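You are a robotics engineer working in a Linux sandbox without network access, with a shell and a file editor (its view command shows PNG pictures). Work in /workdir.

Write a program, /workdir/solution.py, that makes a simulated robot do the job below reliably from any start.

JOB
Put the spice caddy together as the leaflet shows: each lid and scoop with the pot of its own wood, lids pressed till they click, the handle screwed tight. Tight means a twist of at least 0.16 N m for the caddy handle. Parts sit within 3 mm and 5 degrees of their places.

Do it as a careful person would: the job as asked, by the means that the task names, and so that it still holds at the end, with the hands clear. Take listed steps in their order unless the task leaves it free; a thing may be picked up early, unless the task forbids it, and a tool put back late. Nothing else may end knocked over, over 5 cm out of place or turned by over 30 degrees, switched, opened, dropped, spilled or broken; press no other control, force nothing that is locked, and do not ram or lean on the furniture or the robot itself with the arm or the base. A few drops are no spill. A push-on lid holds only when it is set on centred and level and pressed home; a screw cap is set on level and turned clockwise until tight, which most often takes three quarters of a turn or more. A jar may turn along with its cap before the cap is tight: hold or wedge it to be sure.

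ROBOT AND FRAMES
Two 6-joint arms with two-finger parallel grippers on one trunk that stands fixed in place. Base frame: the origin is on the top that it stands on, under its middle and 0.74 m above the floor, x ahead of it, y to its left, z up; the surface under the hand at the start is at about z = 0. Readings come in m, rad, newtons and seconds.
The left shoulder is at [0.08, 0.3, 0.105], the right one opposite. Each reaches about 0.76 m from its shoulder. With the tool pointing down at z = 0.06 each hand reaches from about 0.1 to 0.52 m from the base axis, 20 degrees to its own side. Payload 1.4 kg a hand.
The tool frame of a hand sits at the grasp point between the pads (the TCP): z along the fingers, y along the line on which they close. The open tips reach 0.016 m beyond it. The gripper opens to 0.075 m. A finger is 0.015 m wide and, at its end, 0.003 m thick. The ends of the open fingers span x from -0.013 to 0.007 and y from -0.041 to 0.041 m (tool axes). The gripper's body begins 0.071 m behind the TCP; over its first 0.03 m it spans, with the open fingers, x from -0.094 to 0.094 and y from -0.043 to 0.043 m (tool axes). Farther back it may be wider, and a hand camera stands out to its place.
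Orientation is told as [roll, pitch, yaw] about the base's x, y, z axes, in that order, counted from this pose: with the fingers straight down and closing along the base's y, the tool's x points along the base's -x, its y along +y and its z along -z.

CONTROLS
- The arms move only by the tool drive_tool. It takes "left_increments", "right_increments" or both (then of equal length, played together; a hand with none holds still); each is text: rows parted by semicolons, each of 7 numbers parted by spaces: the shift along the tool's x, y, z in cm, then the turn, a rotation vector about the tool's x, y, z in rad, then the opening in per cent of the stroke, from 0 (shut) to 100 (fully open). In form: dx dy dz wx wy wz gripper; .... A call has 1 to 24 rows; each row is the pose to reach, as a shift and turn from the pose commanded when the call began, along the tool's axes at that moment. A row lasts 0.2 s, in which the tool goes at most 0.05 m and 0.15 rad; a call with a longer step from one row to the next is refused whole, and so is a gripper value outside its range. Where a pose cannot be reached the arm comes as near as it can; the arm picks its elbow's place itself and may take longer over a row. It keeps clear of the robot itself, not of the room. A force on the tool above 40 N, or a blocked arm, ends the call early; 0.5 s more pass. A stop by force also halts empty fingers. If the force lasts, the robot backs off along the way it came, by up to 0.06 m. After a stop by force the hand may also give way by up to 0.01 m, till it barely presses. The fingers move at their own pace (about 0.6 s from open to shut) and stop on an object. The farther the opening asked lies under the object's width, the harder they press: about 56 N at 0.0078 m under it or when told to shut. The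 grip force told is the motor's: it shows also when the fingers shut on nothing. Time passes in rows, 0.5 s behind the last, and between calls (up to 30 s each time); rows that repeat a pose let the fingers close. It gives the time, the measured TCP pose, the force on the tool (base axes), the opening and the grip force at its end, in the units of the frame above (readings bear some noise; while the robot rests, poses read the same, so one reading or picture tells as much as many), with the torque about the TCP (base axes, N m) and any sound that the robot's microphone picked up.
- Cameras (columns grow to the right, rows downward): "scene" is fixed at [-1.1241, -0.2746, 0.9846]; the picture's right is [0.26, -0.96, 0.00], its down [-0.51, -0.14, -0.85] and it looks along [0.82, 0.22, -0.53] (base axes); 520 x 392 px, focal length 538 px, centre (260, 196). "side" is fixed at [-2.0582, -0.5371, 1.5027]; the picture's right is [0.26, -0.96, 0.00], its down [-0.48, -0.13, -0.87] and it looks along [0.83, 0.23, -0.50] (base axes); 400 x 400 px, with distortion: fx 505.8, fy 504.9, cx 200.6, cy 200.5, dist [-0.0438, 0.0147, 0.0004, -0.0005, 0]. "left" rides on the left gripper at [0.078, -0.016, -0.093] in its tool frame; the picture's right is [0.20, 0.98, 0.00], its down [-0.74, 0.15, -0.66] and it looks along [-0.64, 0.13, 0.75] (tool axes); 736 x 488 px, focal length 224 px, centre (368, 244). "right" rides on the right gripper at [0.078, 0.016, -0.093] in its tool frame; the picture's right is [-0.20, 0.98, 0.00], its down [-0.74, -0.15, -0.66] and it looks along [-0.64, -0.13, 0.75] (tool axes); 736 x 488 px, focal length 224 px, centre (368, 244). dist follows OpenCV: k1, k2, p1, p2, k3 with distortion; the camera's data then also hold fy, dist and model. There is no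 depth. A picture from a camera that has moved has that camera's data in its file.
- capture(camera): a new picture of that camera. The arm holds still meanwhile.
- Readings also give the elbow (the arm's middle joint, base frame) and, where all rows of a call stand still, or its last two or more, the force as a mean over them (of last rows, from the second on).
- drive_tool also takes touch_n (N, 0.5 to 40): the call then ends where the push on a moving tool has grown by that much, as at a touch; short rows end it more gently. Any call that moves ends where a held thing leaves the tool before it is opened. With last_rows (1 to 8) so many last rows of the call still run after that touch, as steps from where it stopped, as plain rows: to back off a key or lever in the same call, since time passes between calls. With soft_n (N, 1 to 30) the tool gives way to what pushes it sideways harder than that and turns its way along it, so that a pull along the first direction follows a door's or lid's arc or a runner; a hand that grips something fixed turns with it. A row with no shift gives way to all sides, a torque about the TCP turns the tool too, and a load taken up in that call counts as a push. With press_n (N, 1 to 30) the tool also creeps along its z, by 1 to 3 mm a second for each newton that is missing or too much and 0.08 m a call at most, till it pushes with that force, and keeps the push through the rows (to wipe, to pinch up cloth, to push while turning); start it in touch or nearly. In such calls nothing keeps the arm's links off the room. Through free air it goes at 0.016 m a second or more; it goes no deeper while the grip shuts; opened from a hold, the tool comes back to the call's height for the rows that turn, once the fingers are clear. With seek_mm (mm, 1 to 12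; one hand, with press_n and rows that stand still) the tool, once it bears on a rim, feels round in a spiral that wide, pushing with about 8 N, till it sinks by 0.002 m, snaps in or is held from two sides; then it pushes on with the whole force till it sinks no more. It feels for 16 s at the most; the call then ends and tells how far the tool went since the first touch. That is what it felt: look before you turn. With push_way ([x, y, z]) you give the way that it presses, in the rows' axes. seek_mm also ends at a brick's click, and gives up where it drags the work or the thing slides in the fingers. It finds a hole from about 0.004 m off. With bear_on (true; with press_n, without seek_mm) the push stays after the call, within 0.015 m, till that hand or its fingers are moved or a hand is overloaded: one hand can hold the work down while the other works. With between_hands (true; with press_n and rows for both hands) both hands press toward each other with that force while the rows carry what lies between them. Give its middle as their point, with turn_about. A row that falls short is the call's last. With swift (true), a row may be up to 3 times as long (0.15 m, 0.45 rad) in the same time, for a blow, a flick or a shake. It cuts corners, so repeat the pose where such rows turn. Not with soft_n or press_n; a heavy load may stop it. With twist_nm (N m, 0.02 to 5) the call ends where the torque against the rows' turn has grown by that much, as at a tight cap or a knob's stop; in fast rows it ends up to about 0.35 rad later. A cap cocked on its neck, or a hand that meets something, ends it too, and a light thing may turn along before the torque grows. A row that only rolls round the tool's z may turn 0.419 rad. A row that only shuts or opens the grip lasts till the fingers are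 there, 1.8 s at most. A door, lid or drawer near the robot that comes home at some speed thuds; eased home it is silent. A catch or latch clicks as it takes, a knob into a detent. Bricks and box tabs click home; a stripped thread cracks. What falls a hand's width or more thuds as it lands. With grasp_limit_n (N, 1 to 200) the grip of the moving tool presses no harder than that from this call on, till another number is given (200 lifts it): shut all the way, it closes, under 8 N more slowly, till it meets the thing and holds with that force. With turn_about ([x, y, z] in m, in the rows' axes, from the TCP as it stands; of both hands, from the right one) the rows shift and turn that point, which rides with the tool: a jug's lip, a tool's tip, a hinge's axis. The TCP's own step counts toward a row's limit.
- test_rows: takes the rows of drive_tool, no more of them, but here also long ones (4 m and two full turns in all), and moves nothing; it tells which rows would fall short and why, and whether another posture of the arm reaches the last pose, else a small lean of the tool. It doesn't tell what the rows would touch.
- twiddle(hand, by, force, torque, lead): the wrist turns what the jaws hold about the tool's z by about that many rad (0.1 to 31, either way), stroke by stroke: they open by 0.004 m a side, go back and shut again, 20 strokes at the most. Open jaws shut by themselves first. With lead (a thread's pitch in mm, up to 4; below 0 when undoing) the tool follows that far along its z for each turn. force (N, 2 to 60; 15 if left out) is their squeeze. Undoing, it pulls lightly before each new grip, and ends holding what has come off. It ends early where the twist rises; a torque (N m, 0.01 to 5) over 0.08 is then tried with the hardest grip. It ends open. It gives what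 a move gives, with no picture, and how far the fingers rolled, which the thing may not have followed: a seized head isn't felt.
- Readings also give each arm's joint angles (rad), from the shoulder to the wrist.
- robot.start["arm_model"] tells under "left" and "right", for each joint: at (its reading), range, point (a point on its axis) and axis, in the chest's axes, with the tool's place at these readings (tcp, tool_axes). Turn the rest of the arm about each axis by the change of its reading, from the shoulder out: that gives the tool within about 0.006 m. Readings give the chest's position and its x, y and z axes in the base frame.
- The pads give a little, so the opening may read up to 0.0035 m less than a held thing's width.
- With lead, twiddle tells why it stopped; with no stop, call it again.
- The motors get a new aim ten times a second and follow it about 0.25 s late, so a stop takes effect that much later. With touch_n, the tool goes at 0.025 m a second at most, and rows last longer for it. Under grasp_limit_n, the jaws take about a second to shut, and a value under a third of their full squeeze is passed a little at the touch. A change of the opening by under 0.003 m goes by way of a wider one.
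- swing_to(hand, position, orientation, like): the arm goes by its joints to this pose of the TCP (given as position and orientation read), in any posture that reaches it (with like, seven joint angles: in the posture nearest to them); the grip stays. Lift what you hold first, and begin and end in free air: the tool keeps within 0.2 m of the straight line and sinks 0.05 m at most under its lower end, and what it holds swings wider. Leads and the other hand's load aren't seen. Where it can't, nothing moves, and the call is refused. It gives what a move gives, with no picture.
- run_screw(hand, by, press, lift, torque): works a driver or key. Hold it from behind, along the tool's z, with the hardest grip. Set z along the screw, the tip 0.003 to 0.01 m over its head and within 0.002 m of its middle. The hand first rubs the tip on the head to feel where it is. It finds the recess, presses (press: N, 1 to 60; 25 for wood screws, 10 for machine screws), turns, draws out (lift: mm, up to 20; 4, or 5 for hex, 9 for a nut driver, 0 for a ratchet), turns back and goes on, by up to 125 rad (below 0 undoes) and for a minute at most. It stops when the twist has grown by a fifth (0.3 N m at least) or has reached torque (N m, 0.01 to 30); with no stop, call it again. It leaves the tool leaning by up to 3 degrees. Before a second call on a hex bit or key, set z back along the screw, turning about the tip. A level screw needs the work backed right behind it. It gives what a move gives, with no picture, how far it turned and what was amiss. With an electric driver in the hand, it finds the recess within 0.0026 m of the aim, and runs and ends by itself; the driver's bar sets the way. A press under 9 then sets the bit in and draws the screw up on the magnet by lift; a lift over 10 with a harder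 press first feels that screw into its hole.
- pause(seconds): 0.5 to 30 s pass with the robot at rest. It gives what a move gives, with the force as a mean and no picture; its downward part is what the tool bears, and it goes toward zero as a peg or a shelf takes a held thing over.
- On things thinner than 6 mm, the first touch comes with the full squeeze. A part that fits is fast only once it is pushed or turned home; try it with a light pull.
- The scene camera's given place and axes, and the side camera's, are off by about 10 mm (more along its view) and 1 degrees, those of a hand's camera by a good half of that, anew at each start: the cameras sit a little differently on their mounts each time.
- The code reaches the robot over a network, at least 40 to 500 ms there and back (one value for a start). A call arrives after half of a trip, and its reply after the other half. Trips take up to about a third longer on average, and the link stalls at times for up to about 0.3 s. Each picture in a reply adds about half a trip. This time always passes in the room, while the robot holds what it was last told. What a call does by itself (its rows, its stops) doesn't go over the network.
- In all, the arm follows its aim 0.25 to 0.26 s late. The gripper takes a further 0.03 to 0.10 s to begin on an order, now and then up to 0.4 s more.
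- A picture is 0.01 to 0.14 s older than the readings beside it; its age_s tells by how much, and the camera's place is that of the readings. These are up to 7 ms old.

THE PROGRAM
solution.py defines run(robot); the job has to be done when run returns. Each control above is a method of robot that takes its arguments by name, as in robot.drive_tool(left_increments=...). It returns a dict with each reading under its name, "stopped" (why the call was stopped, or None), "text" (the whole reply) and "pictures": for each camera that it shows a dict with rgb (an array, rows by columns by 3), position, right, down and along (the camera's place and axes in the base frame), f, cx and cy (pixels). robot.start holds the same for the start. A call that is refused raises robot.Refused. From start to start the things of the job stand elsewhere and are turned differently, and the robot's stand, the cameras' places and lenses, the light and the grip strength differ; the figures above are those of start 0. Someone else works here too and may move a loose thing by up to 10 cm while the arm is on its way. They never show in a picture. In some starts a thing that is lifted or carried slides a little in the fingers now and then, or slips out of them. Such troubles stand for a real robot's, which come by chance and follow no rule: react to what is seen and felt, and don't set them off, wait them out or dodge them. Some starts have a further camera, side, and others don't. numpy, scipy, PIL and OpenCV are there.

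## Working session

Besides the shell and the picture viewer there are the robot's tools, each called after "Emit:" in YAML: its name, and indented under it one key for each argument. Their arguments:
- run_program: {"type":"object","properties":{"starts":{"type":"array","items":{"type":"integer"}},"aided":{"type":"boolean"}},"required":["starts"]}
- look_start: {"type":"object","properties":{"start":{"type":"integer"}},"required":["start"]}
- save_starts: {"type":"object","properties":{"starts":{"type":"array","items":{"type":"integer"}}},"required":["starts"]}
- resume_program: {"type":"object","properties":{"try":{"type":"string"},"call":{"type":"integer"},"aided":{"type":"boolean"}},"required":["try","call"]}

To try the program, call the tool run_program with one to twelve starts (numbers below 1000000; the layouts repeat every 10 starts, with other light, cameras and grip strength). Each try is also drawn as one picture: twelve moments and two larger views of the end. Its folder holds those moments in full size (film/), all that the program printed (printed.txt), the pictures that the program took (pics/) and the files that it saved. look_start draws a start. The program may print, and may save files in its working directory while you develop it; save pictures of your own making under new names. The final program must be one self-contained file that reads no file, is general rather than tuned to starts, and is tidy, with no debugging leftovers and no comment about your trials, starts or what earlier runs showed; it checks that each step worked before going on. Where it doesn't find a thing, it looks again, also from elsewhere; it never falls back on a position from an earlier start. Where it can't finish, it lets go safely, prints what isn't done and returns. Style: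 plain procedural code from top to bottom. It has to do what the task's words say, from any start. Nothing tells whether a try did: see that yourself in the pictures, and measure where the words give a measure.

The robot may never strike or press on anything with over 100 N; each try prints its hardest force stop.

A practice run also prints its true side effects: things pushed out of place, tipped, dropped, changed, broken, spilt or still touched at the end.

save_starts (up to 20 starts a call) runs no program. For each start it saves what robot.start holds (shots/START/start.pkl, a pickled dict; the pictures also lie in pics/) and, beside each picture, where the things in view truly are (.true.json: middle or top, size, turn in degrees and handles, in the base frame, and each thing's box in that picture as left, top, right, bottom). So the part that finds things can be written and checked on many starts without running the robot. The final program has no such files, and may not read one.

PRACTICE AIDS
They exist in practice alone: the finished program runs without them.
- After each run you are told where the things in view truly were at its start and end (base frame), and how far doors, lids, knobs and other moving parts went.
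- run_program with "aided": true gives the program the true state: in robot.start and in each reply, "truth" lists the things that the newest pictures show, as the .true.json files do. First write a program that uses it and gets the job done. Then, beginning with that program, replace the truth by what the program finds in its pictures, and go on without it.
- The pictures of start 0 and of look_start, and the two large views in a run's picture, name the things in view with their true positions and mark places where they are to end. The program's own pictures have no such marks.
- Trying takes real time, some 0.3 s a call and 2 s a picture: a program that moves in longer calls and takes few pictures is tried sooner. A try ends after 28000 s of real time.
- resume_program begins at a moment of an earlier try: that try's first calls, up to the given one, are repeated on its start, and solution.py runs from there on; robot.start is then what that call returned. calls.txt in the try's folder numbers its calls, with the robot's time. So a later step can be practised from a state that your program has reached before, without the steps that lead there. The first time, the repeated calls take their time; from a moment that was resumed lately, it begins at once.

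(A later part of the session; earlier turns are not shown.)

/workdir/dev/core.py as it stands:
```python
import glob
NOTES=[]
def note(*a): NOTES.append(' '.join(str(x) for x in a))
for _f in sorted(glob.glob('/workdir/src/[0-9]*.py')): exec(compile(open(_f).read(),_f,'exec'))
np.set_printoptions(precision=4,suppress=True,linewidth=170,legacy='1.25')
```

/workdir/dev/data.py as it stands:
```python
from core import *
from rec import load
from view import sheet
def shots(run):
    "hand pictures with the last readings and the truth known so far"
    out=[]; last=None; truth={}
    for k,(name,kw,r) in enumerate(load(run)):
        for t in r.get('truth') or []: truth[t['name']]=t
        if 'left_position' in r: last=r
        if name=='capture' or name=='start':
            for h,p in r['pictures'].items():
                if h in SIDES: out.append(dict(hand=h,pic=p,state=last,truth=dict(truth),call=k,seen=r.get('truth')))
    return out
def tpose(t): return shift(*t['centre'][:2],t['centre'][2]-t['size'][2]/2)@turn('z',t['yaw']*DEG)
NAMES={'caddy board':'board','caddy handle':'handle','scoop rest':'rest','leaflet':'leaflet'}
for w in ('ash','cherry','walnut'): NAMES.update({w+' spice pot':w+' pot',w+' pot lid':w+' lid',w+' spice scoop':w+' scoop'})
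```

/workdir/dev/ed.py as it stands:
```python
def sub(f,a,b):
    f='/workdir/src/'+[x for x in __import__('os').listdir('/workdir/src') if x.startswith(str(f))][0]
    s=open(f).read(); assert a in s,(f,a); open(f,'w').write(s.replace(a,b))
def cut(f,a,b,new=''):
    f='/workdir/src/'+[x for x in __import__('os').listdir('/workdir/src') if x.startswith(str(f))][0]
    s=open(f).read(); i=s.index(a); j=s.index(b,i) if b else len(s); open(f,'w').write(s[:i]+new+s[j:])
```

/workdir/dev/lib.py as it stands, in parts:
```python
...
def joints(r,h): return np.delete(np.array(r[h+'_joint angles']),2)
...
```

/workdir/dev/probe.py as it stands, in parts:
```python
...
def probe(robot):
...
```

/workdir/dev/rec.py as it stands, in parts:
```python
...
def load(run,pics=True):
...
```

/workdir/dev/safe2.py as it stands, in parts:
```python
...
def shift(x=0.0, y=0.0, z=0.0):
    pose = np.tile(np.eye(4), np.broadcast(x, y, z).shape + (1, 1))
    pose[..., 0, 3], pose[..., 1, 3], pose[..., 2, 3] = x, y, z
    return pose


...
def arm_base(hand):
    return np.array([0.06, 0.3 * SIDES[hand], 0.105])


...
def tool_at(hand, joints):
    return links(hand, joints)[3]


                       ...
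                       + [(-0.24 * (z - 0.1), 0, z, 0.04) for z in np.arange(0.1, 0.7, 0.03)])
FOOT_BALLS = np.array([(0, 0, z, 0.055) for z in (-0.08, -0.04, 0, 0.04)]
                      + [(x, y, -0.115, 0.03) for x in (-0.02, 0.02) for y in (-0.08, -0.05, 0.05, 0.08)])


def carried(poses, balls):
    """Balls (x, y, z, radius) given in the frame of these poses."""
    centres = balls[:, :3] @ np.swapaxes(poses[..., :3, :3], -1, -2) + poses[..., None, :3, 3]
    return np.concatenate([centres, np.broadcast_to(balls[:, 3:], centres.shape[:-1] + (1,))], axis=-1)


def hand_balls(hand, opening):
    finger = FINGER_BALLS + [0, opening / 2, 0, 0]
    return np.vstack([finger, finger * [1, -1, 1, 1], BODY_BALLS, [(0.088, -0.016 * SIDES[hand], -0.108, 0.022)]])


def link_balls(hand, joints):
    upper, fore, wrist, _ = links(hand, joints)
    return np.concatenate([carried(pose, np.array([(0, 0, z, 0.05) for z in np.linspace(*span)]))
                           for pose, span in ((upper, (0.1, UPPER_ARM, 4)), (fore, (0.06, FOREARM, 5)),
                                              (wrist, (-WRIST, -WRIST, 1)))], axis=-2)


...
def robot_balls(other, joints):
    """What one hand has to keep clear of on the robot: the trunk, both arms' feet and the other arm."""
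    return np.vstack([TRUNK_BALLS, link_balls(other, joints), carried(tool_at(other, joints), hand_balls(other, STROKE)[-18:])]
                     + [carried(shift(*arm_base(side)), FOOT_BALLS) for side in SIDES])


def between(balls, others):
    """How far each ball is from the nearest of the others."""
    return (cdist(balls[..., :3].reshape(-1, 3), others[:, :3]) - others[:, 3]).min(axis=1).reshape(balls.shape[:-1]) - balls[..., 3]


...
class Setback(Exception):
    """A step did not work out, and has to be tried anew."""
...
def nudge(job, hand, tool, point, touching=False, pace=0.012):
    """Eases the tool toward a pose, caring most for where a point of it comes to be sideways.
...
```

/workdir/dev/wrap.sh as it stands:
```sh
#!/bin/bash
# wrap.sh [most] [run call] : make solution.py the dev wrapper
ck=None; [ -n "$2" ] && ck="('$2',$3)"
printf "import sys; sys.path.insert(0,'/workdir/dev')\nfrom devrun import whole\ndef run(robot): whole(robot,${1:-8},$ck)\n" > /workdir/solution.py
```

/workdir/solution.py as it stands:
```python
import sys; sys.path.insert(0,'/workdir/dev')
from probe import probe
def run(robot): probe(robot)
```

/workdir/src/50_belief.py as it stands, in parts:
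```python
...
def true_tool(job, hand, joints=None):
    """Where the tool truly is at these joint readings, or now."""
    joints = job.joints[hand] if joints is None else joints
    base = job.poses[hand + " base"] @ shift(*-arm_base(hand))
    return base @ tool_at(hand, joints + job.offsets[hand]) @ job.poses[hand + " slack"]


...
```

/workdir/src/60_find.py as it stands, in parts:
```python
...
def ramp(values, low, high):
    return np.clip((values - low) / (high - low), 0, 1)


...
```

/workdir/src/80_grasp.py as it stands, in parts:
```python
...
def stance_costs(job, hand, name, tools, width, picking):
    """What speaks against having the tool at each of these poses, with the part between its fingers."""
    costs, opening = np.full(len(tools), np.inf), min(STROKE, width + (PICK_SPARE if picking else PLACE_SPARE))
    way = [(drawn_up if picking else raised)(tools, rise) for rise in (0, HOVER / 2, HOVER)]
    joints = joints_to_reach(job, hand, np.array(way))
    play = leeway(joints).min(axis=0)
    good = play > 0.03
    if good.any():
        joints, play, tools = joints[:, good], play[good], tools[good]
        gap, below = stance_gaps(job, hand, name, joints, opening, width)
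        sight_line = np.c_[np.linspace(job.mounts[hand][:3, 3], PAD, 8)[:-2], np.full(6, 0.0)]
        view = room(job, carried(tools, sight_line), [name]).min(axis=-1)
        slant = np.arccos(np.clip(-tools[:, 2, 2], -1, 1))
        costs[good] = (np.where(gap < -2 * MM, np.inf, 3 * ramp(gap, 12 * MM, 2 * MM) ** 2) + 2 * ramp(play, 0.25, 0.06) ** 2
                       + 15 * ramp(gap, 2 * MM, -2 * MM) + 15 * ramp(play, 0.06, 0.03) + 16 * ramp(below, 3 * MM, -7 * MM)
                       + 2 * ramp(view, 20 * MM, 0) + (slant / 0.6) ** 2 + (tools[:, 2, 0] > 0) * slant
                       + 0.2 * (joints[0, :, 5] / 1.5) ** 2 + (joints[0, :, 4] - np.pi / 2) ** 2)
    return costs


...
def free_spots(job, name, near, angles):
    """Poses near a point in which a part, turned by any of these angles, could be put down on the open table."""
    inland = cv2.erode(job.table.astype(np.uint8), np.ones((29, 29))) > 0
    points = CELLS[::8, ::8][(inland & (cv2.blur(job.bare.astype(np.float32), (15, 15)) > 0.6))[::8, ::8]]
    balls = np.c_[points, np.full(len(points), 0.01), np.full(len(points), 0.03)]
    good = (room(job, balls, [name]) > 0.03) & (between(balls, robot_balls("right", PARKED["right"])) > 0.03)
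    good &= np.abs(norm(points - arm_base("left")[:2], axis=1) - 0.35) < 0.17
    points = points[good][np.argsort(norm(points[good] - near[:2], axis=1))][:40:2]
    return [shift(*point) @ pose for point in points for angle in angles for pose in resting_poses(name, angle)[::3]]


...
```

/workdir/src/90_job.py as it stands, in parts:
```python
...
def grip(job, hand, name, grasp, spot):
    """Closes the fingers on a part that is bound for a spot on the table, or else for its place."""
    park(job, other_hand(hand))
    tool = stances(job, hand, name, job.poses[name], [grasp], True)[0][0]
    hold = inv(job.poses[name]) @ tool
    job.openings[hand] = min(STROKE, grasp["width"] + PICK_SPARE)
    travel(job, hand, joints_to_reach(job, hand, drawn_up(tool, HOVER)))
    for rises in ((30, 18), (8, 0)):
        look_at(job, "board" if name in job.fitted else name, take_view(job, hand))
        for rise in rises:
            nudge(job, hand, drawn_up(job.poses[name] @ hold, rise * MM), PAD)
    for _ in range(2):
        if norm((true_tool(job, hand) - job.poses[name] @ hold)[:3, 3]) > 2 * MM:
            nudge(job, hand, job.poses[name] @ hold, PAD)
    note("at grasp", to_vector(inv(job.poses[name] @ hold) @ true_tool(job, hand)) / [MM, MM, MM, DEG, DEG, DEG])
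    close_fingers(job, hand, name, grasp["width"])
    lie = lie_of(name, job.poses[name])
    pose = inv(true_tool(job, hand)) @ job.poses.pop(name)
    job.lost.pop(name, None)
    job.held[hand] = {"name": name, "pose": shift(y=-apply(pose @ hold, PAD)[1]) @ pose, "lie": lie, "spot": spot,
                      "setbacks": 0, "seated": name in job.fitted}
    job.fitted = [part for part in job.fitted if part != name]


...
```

```bash
cd /workdir && ls runs | tail -50 | tr '\n' ' '; python - <<'E'
import glob,re,numpy as np
L=[]
for f in sorted(glob.glob('runs/02[2-9]*/notes.txt')+glob.glob('runs/03*/notes.txt')):
    for l in open(f):
        if 'at grasp' in l:
            v=np.array([float(x) for x in re.findall(r'-?\d+\.?\d*(?:e-?\d+)?',l.split('at grasp')[1])]); L.append((np.linalg.norm(v[:3]),f[5:18],v))
L.sort(key=lambda x:-x[0]); print(len(L))
for x in L[:25]: print(x)
print(np.percentile([x[0] for x in L],[50,90,95]))
E
cat dev/plan0.py; cat dev/probe.py; cat dev/flip.py
```

```text
021_start34 021_start35 022_start50 022_start53 022_start55 022_start56 022_start57 022_start58 022_start59 023_start60 023_start69 024_start70 024_start71 024_start72 024_start73 024_start74 024_start75 024_start76 024_start77 024_start78 024_start79 025_start74 026_start81 026_start82 026_start84 026_start85 026_start86 026_start89 027_start100 027_start101 027_start102 027_start103 027_start104 027_start105 027_start106 027_start107 027_start108 027_start109 028_start101 028_start102 028_start103 028_start106 028_start107 029_start111 029_start114 029_start117 030_start121 030_start124 030_start126 031_start121 353
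(np.float64(39.914658961339), '030_start121/', array([-13.9,  -1.1, -37.4,   0.3,   0. ,  -0.1]))
(np.float64(11.443775600735973), '022_start50/n', array([ -0.6,  -0.8, -11.4,  -1. ,  -0.6,  -0. ]))
(np.float64(9.10274683818022), '030_start121/', array([ 0.2,  0.1, -9.1, -0. ,  0.4,  0.1]))
(np.float64(8.410112960002381), '028_start103/', array([ 5.2, -1.2,  6.5, -0.1,  1. , -0.3]))
(np.float64(7.874642849044013), '024_start70/n', array([-7.6,  1.3, -1.6, -0.4, -0.8,  0.3]))
(np.float64(7.622335600063802), '022_start50/n', array([-7.5, -1.3, -0.4,  0.1, -1.3, -0.2]))
(np.float64(6.847627326307997), '024_start78/n', array([ 5.2, -0.7,  4.4,  0.4,  1.2,  0.4]))
(np.float64(6.0835844697020525), '024_start70/n', array([-4.2,  0.1, -4.4, -0.1, -0.8,  0.1]))
(np.float64(5.693856338194704), '024_start75/n', array([-2.5,  0.4, -5.1, -0.4, -0.3,  0.1]))
(np.float64(5.435071296680476), '024_start78/n', array([-1.2, -0.1, -5.3, -0.6, -0.6,  0. ]))
(np.float64(5.187484939737175), '022_start50/n', array([-5.1,  0.3,  0.9, -0.2, -0.7,  0.5]))
(np.float64(4.722287581247038), '022_start53/n', array([-1.4, -0.3, -4.5, -0.2, -0.7, -0.1]))
(np.float64(4.017461885320134), '028_start101/', array([ 1.1,  0.7, -3.8, -1.1,  1. ,  0. ]))
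(np.float64(3.6728735344413916), '030_start126/', array([ 1.2, -0.7, -3.4,  0.4, -0.1, -0.2]))
(np.float64(3.5142566781611158), '024_start73/n', array([ 3.5, -0.1, -0.3,  0.4,  0.5, -0.1]))
(np.float64(3.2264531609803355), '024_start79/n', array([-0.8,  0.4, -3.1, -0.7, -0.4, -0.2]))
(np.float64(3.1827660925679098), '022_start50/n', array([ 2.5,  0.8,  1.8, -0.7,  0.4, -0.2]))
(np.float64(3.111269837220809), '022_start50/n', array([ 2.4,  1.4,  1.4, -1.5, -0.2,  0.4]))
(np.float64(3.087069808086626), '022_start53/n', array([-3. ,  0.2,  0.7,  0.1, -0.8, -0.1]))
(np.float64(3.0347981810987035), '030_start124/', array([-1.1, -0.4, -2.8,  1.2,  0.1,  0.3]))
(np.float64(3.0099833886584824), '024_start73/n', array([ 2.5, -0.5,  1.6,  0.8,  1. , -0.2]))
(np.float64(2.9949958263743874), '022_start58/n', array([-0.8,  0.7, -2.8, -0.1,  0.4, -0.6]))
(np.float64(2.942787793912432), '024_start72/n', array([ 0.9,  0.1,  2.8,  0. ,  0.1, -0.2]))
(np.float64(2.9223278392404914), '024_start75/n', array([ 2.5,  0.2,  1.5, -0.5,  1.1, -0.1]))
(np.float64(2.9017236257093817), '026_start89/n', array([ 0. ,  0.1,  2.9, -0.2, -0.3,  0.3]))
[1.11803399 2.41716888 3.09674982]
from replay import *
import time
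def mkjob(s):
    old=pickle.load(open(f'job{s}.pkl','rb')); job=new_job(type('R',(),{'start':shots(f'006_start{s}')[0]['state']}))
    for k in('poses','offsets','mounts','table','bare','reply'): setattr(job,k,getattr(old,k))
    job.poses={n:p for n,p in job.poses.items()}
    for h in SIDES: job.joints[h]=PARKED[h]; job.poses.setdefault(h+' base',shift(*arm_base(h))@BASE_ERROR); job.poses[h+' slack']=np.eye(4)
    return job
if __name__=='__main__':
  for s in map(int,sys.argv[1:]):
    job=mkjob(s); out=[]; t0=time.time()
    for n in PLACES:
        goal=job.poses['board']@PLACES[n]; o=n[0]+n.split()[-1][:3]+':'
        for k in range(3):
            job.tried.clear()
            try: h,g,P=plan_move(job,n,goal)
            except Setback: o+='FAIL'; break
            G=g['pose']; o+='%s%d%s'%(h[0].upper(),round(np.arcsin(-G[2,0])/DEG),{.5:'b',1.2:'e'}.get(g['cost'],''))+'(%s)'%NOTES[-1].split()[-3]
            job.openings[h]=min(STROKE,g['width']+PICK_SPARE); q=joints_to_reach(job,h,drawn_up(stances(job,h,n,job.poses[n],[g],True)[0][0],HOVER))
            if find_route(job,h,PARKED[h],q) is None: o+='NOROUTE'
            if P is None: break
            o+='@%d,%d'%tuple(P[:2,3]*100)
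            job.poses[n]=P; job.detours.append(n)
        job.poses[n]=goal; out.append(o)
    print(s,' '.join(out),round(time.time()-t0))
from devrun import *
def probe(robot):
    job=new_job(robot); rng=np.random.default_rng(1); out=[]
    for hand in SIDES:
        b=-SIDES[hand]*job.joints[hand][0]; follow(job,hand,straight(job,hand,shift(*true_tool(job,hand)[:2,3],0.2)@facing(b,8*DEG),0.03),0); follow(job,hand,[lookout(hand,b,25*DEG)],0); follow(job,hand,[PARKED[hand]])
    while len(out)<900:
        hand=list(SIDES)[len(out)%2]; p=np.r_[rng.uniform(-.1,.35),rng.uniform(-.3,.55)*SIDES[hand],rng.uniform(.0,.12)]; b=np.arctan2(*(p-arm_base(hand))[1::-1])
        T=shift(*p)@facing(b+rng.uniform(-1.8,1.8),rng.uniform(-.7,1.)); q=joints_for(hand,T)
        if leeway(q)<.03: continue
        hb=carried(T,hand_balls(hand,.05)); lb=link_balls(hand,q); R=robot_balls(other_hand(hand),PARKED[other_hand(hand)])
        g=min(between(hb,R).min(),between(lb,TRUNK_BALLS).min()); g2=between(lb[6:],carried(shift(*arm_base(hand)),FOOT_BALLS)).min()
        if g<0 or min(g,g2)>.07 or (hb[:,2]-hb[:,3]).min()<-.003: continue
        q0=job.joints[hand]; T0=tool_at(hand,q0); way=[tool_at(hand,lookout(hand,b,15*DEG)),T]; 
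        rows='; '.join(' '.join('%.4f'%x for x in(*100*s[:3],*s[3:],66)) for s in [to_vector(inv(T0)@P) for P in way])
        try: t=robot.test_rows(**{hand+'_increments':rows})['text']
        except robot.Refused as e: t='REFUSED '+str(e)
        out.append((hand,q,t))
    pickle.dump(out,open('probe.pkl','wb'))
"dev: topple parts on purpose, then do the job"
from devrun import *
from data import NAMES
BACK={v:k for k,v in NAMES.items()}
def topple(job,name,angles):
    G=grasps_of(name); here=pose_costs(job,name,job.poses[name],G,True); plans=[]
    for s in free_spots(job,name,job.poses[name][:3,3],[0])[::(8 if 'scoop' in name else 1)*3]:
        for a in angles:
            for P in resting_poses(name,a)[::3]:
                P=shift(*s[:2,3],.008)@P; c=here+pose_costs(job,name,P,G,False); plans.append((c.min(),c,P))
    c,C,P=min(plans,key=lambda p:p[0]); h,i=np.unravel_index(np.argmin(C),C.shape); hand=list(SIDES)[h]; say('TOPPLE',name,c,hand,i)
    if not np.isfinite(c): return
    grip(job,hand,name,G[i],P); lift(job,hand,drawn_up(true_tool(job,hand),HOVER)); measure_held(job,take_view(job,hand),True); put_aside(job,hand,P)
    job.robot.capture(camera='scene'); say('TOPPLED',name,truth(job,BACK[name])); job.detours.clear()
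def flip(robot,todo,only=False):
    core.MOST_SETBACKS=6; job=start(robot); take_stock(job,get_ready(job),PLACES)
    for name,angles in todo:
        try:
            if name not in job.poses: search(job,name)
            topple(job,name,angles)
        except Setback as e:
            say('SETBACK (toppling)',e); recover(job)
            if job.held: finish(job)
    if only:
        for n in [n for n in PLACES if n not in [t[0] for t in todo]]: pass
        real=core.undone; core.undone=lambda job:[n for n in real(job) if n in [t[0] for t in todo]]; core.check_caddy=lambda job:None
    try: assemble(job)
    except Setback as e: say('GIVE UP',e)
    finish(job); say('END')
```

```bash
cd /workdir && for r in 028_start103 024_start70 024_start78 024_start75 028_start101; do echo == $r; python - <<E
import re,numpy as np
ls=open('runs/$r/notes.txt').read().split('\n')
for i,l in enumerate(ls):
    if 'at grasp' in l:
        v=np.array([float(x) for x in re.findall(r'-?\d+\.?\d*(?:e-?\d+)?',l.split('at grasp')[1])])
        if np.linalg.norm(v[:3])>4:
            j=max(k for k in range(i) if ' plan ' in ls[k]); print(ls[j])
            for x in ls[i-5:i+3]: print('   ',x[:170])
E
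done
```

```text
== 028_start103
24 plan handle left 8 direct 3.7 3.7 1.3 0.7
    30    see cherry pot 0.81 56 0.7 [-0.2 -0.  -0.1  0.1  0.  -0. ]
    31 drive l 5  miss [-1.   0.9 -2.4] F [-1.5, -1.0, -0.8] 0.0521  
    32 drive l 5  miss [-3.2  1.  -0.9] F [-4.9, -0.5, -1.6] 0.0521  
    33 drive l 5  miss [1.2 1.3 0.1] F [-1.9, -1.2, 0.0] 0.0521  
    34 drive l 10  miss [ 0.1 -1.1 -8.2] F [3.8, 1.3, 0.7] 0.0521  
    34 at grasp [ 5.2 -1.2  6.5 -0.1  1.  -0.3]
    35 drive l 1  miss [ 0.  -0.4  0.5] F [2.9, 1.9, 0.4] 0.0303  
    35 gripped handle 0.0303 0.032 56.0
== 024_start70
24 plan handle left 13 [38. 40.] 11.9 11.3 4.1 0.2
    30 drive l 6  miss [ 2.7 -2.2  4.9] F [3.0, -0.5, 1.4] 0.0522  
    31    see handle 1.0 93 0.8 [ 0.3 -0.7  0.4 -0.  -0.   0. ]
    31    see ash pot 0.76 54 3.4 [ 0.  -0.3 -0.   1.   0.9  0.2]
    32 drive l 6  miss [-1.6  0.4 -6.1] F [-1.8, 0.3, -0.2] 0.0522  
    33 drive l 17  miss [1.6 0.9 7.6] F [-6.9, -0.1, -1.9] 0.0522  
    33 at grasp [-7.6  1.3 -1.6 -0.4 -0.8  0.3]
    34 drive l 1  miss [ 0.8 -0.1  0.3] F [-1.2, 0.2, -0.1] 0.0295  
    34 gripped handle 0.0295 0.032 55.8
232 plan cherry pot left 7 direct 2.6 2.6 0.7 0.8
    237    see cherry pot 0.86 119 1.1 [0.2 0.3 0.6 0.  0.2 0. ]
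    237    see walnut pot 0.9 70 1.1 [ 0.5  0.4 -0.1 -0.1  0.  -0.1]
    237    see leaflet 1.0 20 0.1 [ 0.1 -0.1 -0.  -0.   0.  -0. ]
    238 drive l 7  miss [-1.2  0.5 -1.4] F [-0.8, -0.4, -0.2] 0.0708  
    239 drive l 6  miss [1.5 0.1 6. ] F [-0.3, -0.2, 2.3] 0.0708  
    239 at grasp [-4.2  0.1 -4.4 -0.1 -0.8  0.1]
    240 drive l 1  miss [0.8 0.3 0.1] F [-3.8, -0.1, 1.7] 0.0497  
    240 gripped cherry pot 0.0497 0.051 56.3
== 024_start78
173 plan ash pot left 8 direct 5.2 5.2 1.8 0.7
    178    see ash pot 0.76 76 1.6 [-0.6 -1.9 -0.2  0.1  0.5 -0. ]
    178    see walnut pot 1.0 28 1.7 [-0.7 -0.6 -0.2 -0.1 -0.2 -0. ]
    178    see ash lid 0.7 18 1.6 [ 0.1 -0.7 -0.4 -0.  -0.1  0.1]
    179 drive l 7  miss [-1.7  0.4 -2.8] F [-2.0, -0.4, 0.9] 0.0749  
    180 drive l 7  miss [-1.3 -0.7 -6.8] F [-3.1, -0.4, -0.9] 0.0749  
    180 at grasp [ 5.2 -0.7  4.4  0.4  1.2  0.4]
    181 drive l 1  miss [-0.4 -0.2  0.4] F [-3.2, 0.3, -0.4] 0.0541  
    181 gripped ash pot 0.0541 0.056 60.2
366 plan ash scoop left 27 direct 1.7 1.7 0.0 0.2
    371    see cherry scoop 0.85 43 0.6 [ 0.3 -0.2  0.   0.  -0.   0. ]
    371    see walnut lid 0.97 30 1.5 [ 0.6 -0.1  0.9 -0.  -0.5 -0.1]
    371    see walnut scoop 0.99 22 0.4 [ 0.1  0.   0.1  0.  -0.  -0. ]
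    372 drive l 7  miss [ 1.  -0.6  1.6] F [2.3, -2.8, 0.3] 0.0504  
    373 drive l 5  miss [-0.2 -0.1  5.4] F [0.1, -0.2, 0.9] 0.0504  
    373 at grasp [-1.2 -0.1 -5.3 -0.6 -0.6  0. ]
    374 drive l 1  miss [-0.2  0.1 -1.8] F [0.4, 0.7, 1.7] 0.0277  
    374 gripped ash scoop 0.0277 0.03 60.7
== 024_start75
411 plan walnut scoop left 28 direct 2.2 2.2 0.0 0.5
    416 drive l 13  miss [ 0.6  3.1 -8.2] F [1.8, -3.3, 0.6] 0.05  
    417    see walnut scoop 0.81 91 1.1 [-0.5 -0.1  0.8  0.   0.2  0.1]
    417    see rest 0.97 56 1.2 [ 0.1  0.2  0.6 -0.2  0.1  0. ]
    418 drive l 8  miss [-0.2  0.2 -0.7] F [2.0, -4.9, 0.4] 0.05  
    419 drive l 7  miss [ 0.4 -0.6  5.7] F [0.9, -1.5, 0.0] 0.05  
    419 at grasp [-2.5  0.4 -5.1 -0.4 -0.3  0.1]
    420 drive l 1  miss [ 0.  -0.5 -2. ] F [0.0, 0.0, 0.2] 0.0276  
    420 gripped walnut scoop 0.0276 0.03 55.3
== 028_start101
250 plan ash lid left 8 direct 4.0 4.0 0.8 0.5
    255    see walnut lid 0.85 75 1.5 [ 0.1 -1.2 -0.3  0.3  0.1  0.1]
    256 drive l 7  miss [-1.1  0.  -6.5] F [-4.0, 4.1, -1.1] 0.0383  
    257 drive l 6  miss [ 1.5 -2.  -1.2] F [5.1, -3.6, 3.0] 0.0383  
    258 drive l 5  miss [-1.3  0.3 -1.5] F [3.4, -3.0, 0.7] 0.0383  
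    259 drive l 4  miss [-2.1  2.3  2. ] F [-5.1, 3.6, -1.4] 0.0383  
    259 at grasp [ 1.1  0.7 -3.8 -1.1  1.   0. ]
    260 drive l 1  miss [ 0.7 -0.7 -0.1] F [2.9, -2.1, 3.0] 0.0175  
    260 gripped ash lid 0.0175 0.0184 55.6
```

```bash
cd /workdir/dev && export OMP_NUM_THREADS=1 OPENBLAS_NUM_THREADS=1 && python - <<'E'
from core import *
import pickle
out=pickle.load(open('../runs/031_start121/probe.pkl','rb'))
rows=[]
FE=np.vstack([carried(shift(*arm_base(s)),FOOT_BALLS) for s in SIDES])
for h,q,t in out:
    T=tool_at(h,q); b='no clear' in t
    g=between(carried(T,hand_balls(h,.05)[:-1]),FE).min(); tc=between(np.r_[T[:3,3],0][None],FE)[0]; d=min(norm(T[:2,3]-arm_base(s)[:2]) for s in SIDES)
    rows.append((b,g,tc,d,T[2,3]))
R=np.array(rows)
for k,nm in((1,'hand'),(2,'tcp'),(3,'dist')):
    print(nm)
    for lo in np.arange(0,.22,.01):
        m=(R[:,k]>=lo)&(R[:,k]<lo+.01)
        if m.any(): print('  %.2f %d/%d'%(lo,R[m,0].sum(),m.sum()),end='')
    print()
E
```

```text
hand
  0.00 42/52  0.01 31/51  0.02 21/74  0.03 10/73  0.04 7/96  0.05 2/99  0.06 0/85  0.07 2/53  0.08 1/64  0.09 1/57  0.10 1/38  0.11 0/35  0.12 1/22  0.13 0/24  0.14 0/22  0.15 0/22  0.16 0/9  0.17 0/14  0.18 0/6  0.19 0/1  0.20 0/1  0.21 0/2
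tcp
  0.02 5/6  0.03 18/24  0.04 26/34  0.05 29/55  0.06 20/66  0.07 7/60  0.08 2/78  0.09 0/77  0.10 3/68  0.11 2/63  0.12 3/61  0.13 1/42  0.14 1/44  0.15 1/42  0.16 0/40  0.17 0/31  0.18 0/31  0.19 0/22  0.20 1/24  0.21 0/14
dist
  0.07 1/1  0.08 8/11  0.09 11/15  0.10 14/21  0.11 18/33  0.12 18/57  0.13 17/48  0.14 9/62  0.15 7/60  0.16 3/65  0.17 3/72  0.18 1/49  0.19 2/42  0.20 1/50  0.21 2/44
```

```bash
cd /workdir/dev && export OMP_NUM_THREADS=1 OPENBLAS_NUM_THREADS=1 && python - <<'E'
from ed import *
sub(70,'''FOOT_BALLS = np.array([(0, 0, z, 0.055) for z in (-0.08, -0.04, 0, 0.04)]
                      + [(x, y, -0.115, 0.03) for x in (-0.02, 0.02) for y in (-0.08, -0.05, 0.05, 0.08)])
''','''FOOT_BALLS = np.array([np.add(ball, [*arm_base(hand), 0]) for hand in SIDES
                       for ball in [(0, 0, z, 0.055) for z in (-0.08, -0.04, 0, 0.04)]
                       + [(x, y, -0.115, 0.03) for x in (-0.02, 0.02) for y in (-0.08, -0.05, 0.05, 0.08)]])
''')
sub(70,'''    return np.vstack([TRUNK_BALLS, link_balls(other, joints), carried(tool_at(other, joints), hand_balls(other, STROKE)[-18:])]
                     + [carried(shift(*arm_base(side)), FOOT_BALLS) for side in SIDES])
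''','''    return np.vstack([TRUNK_BALLS, FOOT_BALLS, link_balls(other, joints),
                      carried(tool_at(other, joints), hand_balls(other, STROKE)[-18:])])
''')
sub(80,'''        slant = np.arccos(np.clip(-tools[:, 2, 2], -1, 1))
''','''        slant = np.arccos(np.clip(-tools[:, 2, 2], -1, 1))
        feet = between(carried(tools, hand_balls(hand, opening)[:-1]), FOOT_BALLS).min(axis=-1)  # the robot shies from its own
''')
sub(80,'''                       + 0.2 * (joints[0, :, 5] / 1.5) ** 2 + (joints[0, :, 4] - np.pi / 2) ** 2)''','''                       + 0.2 * (joints[0, :, 5] / 1.5) ** 2 + (joints[0, :, 4] - np.pi / 2) ** 2 + 8 * ramp(feet, 50 * MM, 0) ** 2)''')
sub(80,'robot_balls("right", PARKED["right"])) > 0.03)','robot_balls("right", PARKED["right"])) > 0.05)')
sub(80,'''    for _ in range(2):
        if norm((true_tool(job, hand) - job.poses[name] @ hold)[:3, 3]) > 2 * MM:
            nudge(job, hand, job.poses[name] @ hold, PAD)
''','''    for tolerance in (2, 2, 4, 4):
        if norm((true_tool(job, hand) - job.poses[name] @ hold)[:3, 3]) > tolerance * MM:
            nudge(job, hand, job.poses[name] @ hold, PAD)
    if norm((true_tool(job, hand) - job.poses[name] @ hold)[:3, 3]) > 7 * MM:
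        raise Setback(f"the {hand} hand does not get round the {name}")
''')
E
time python plan0.py 20 21 22 23 24 25 26 27 28 29
```

```text
20 hhan:L68(4.0)@34,44L10(0.2) apot:L57b(3.2)@34,48L0(0.0) cpot:L30(0.8) wpot:L10(0.1) alid:R30(0.0) clid:L0(0.1) wlid:R0(0.0)@34,-3L10(0.1) asco:L0b(0.0) csco:R10(0.1)@14,12L-10b(0.0) wsco:L10b(3.3) 11
21 hhan:L10(0.4) apot:L0(0.0) cpot:L0b(0.0) wpot:L10(0.1) alid:L38(0.8) clid:L10(0.1) wlid:R30(0.1) asco:L30b(0.0) csco:R0(0.0)@14,4L-10b(0.0) wsco:L0(0.0)@18,44L0b(0.1) 10
22 hhan:L10(0.2) apot:L10(0.1) cpot:L0b(0.0) wpot:L0(0.1) alid:R10(0.0) clid:R20(0.1) wlid:R10(0.0) asco:R-20b(0.7)@18,-11L10b(0.0) csco:R0(0.0)@18,-3L-10(0.1) wsco:R38b(0.1) 11
23 hhan:L38(1.3) apot:L38(1.7) cpot:L52(2.4)@38,40L10(0.1) wpot:L20(0.1) alid:L-20(0.1) clid:L20(0.0) wlid:L30(0.0) asco:L10(0.1)@26,32L-20(0.0) csco:R0(0.1)@30,0L0b(0.0) wsco:L10b(0.0) 13
24 hhan:L10(0.2) apot:L0(0.1) cpot:L20(0.3)@26,44L0b(0.0) wpot:L10(0.0) alid:L30(0.1) clid:L10(0.1) wlid:L10(0.1) asco:R0(0.1)@14,4L-10(0.1) csco:L-10b(0.1) wsco:R30(0.1) 7
25 hhan:L20(0.5) apot:L0(0.0) cpot:L0b(0.0) wpot:L20(0.4) alid:L10(0.0) clid:L20(0.1) wlid:L20(0.1) asco:R0b(0.1)@14,-7L10b(0.0) csco:L-10b(0.0) wsco:L20b(0.0) 7
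26 hhan:L10(0.2) apot:L0(0.0) cpot:L0(0.1) wpot:L0(0.0) alid:R0(0.0)@34,-3L10(0.0) clid:L30(0.0) wlid:L38(0.1) asco:R20b(0.4) csco:R-10(0.1) wsco:L0b(0.0) 3
27 hhan:L10(1.6) apot:L20(0.3) cpot:L0b(0.1) wpot:L0(0.0) alid:L38(0.8) clid:L10(0.0) wlid:L10(0.1) asco:R10b(0.2)@14,-7L0b(0.0) csco:L-20(0.1) wsco:R30(0.0) 6
28 hhan:L30(0.8) apot:L38(1.4) cpot:L10b(0.0) wpot:L20(0.3) alid:L20(0.5) clid:L10(0.0) wlid:L10(0.0) asco:L10b(0.0) csco:R0b(0.0)@14,8L-10b(0.1) wsco:L10b(0.1) 6
29 hhan:L20(0.4) apot:L0(0.0) cpot:L20b(0.3) wpot:L-10(0.0) alid:L0(0.0) clid:L0(0.1) wlid:R38(0.0) asco:R0(0.0)@34,0L0b(0.1) csco:R0b(0.0)@14,-7L-10b(0.1) wsco:L0b(0.0) 10Traceback (most recent call last):
  File "<stdin>", line 19, in <module>
  File "/workdir/dev/ed.py", line 3, in sub
    s=open(f).read(); assert a in s,(f,a); open(f,'w').write(s.replace(a,b))
                             ^^^^^^
AssertionError: ('/workdir/src/80_grasp.py', '    for _ in range(2):\n        if norm((true_tool(job, hand) - job.poses[name] @ hold)[:3, 3]) > 2 * MM:\n            nudge(job, hand, job.poses[name] @ hold, PAD)\n')

real	1m27.445s
user	1m25.219s
sys	0m1.889s
```

```bash
cd /workdir/dev && export OMP_NUM_THREADS=1 OPENBLAS_NUM_THREADS=1 && python - <<'E'
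from ed import *
sub(90,'''    for _ in range(2):
        if norm((true_tool(job, hand) - job.poses[name] @ hold)[:3, 3]) > 2 * MM:
            nudge(job, hand, job.poses[name] @ hold, PAD)
''','''    for tolerance in (2, 2, 4, 4):
        if norm((true_tool(job, hand) - job.poses[name] @ hold)[:3, 3]) > tolerance * MM:
            nudge(job, hand, job.poses[name] @ hold, PAD)
    if norm((true_tool(job, hand) - job.poses[name] @ hold)[:3, 3]) > 7 * MM:
        raise Setback(f"the {hand} hand does not get round the {name}")
''')
E
python -c "import core" && ./wrap.sh 8 && cat ../solution.py && cat check.py
```

```text
import sys; sys.path.insert(0,'/workdir/dev')
from devrun import whole
def run(robot): whole(robot,8,None)
"python check.py run : true misplacements at the end of aided runs, and what moved when"
from data import *
import sys,os
Z={'handle':.076,'pot':.0365,'lid':.0713,'scoop':.0243}
for d in sorted(glob.glob(f'/workdir/runs/{sys.argv[1]}*')):
    T={}
    for n,kw,r in load(os.path.basename(d),False):
        for t in r.get('truth') or []:
            if t['name'] in NAMES: T[NAMES[t['name']]]=t
    out=[]
    if 'board' in T:
      B=tpose(T['board'])
      for n,P in PLACES.items():
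        if n not in T: out.append(n+' unseen'); continue
        t=T[n]; e=np.r_[(np.array(t['centre'])-(B@P)[:3,3])[:2],t['centre'][2]-Z[SHAPES[n]['kind']]]*1000; a=(t['yaw']-T['board']['yaw']+180)%360-180 if 'scoop' in n else 0
        if norm(e)>2.2 or abs(a)>3 or t['tilt']>2: out.append(f'{n} {e.round()} yaw {a} tilt {t["tilt"]}')
    N=open(d+'/notes.txt').read().splitlines()
    print(os.path.basename(d),out or 'OK',N[-1][:60],'|','; '.join(x.replace('SETBACK ','')[:70] for x in N if 'SETBACK' in x))
```

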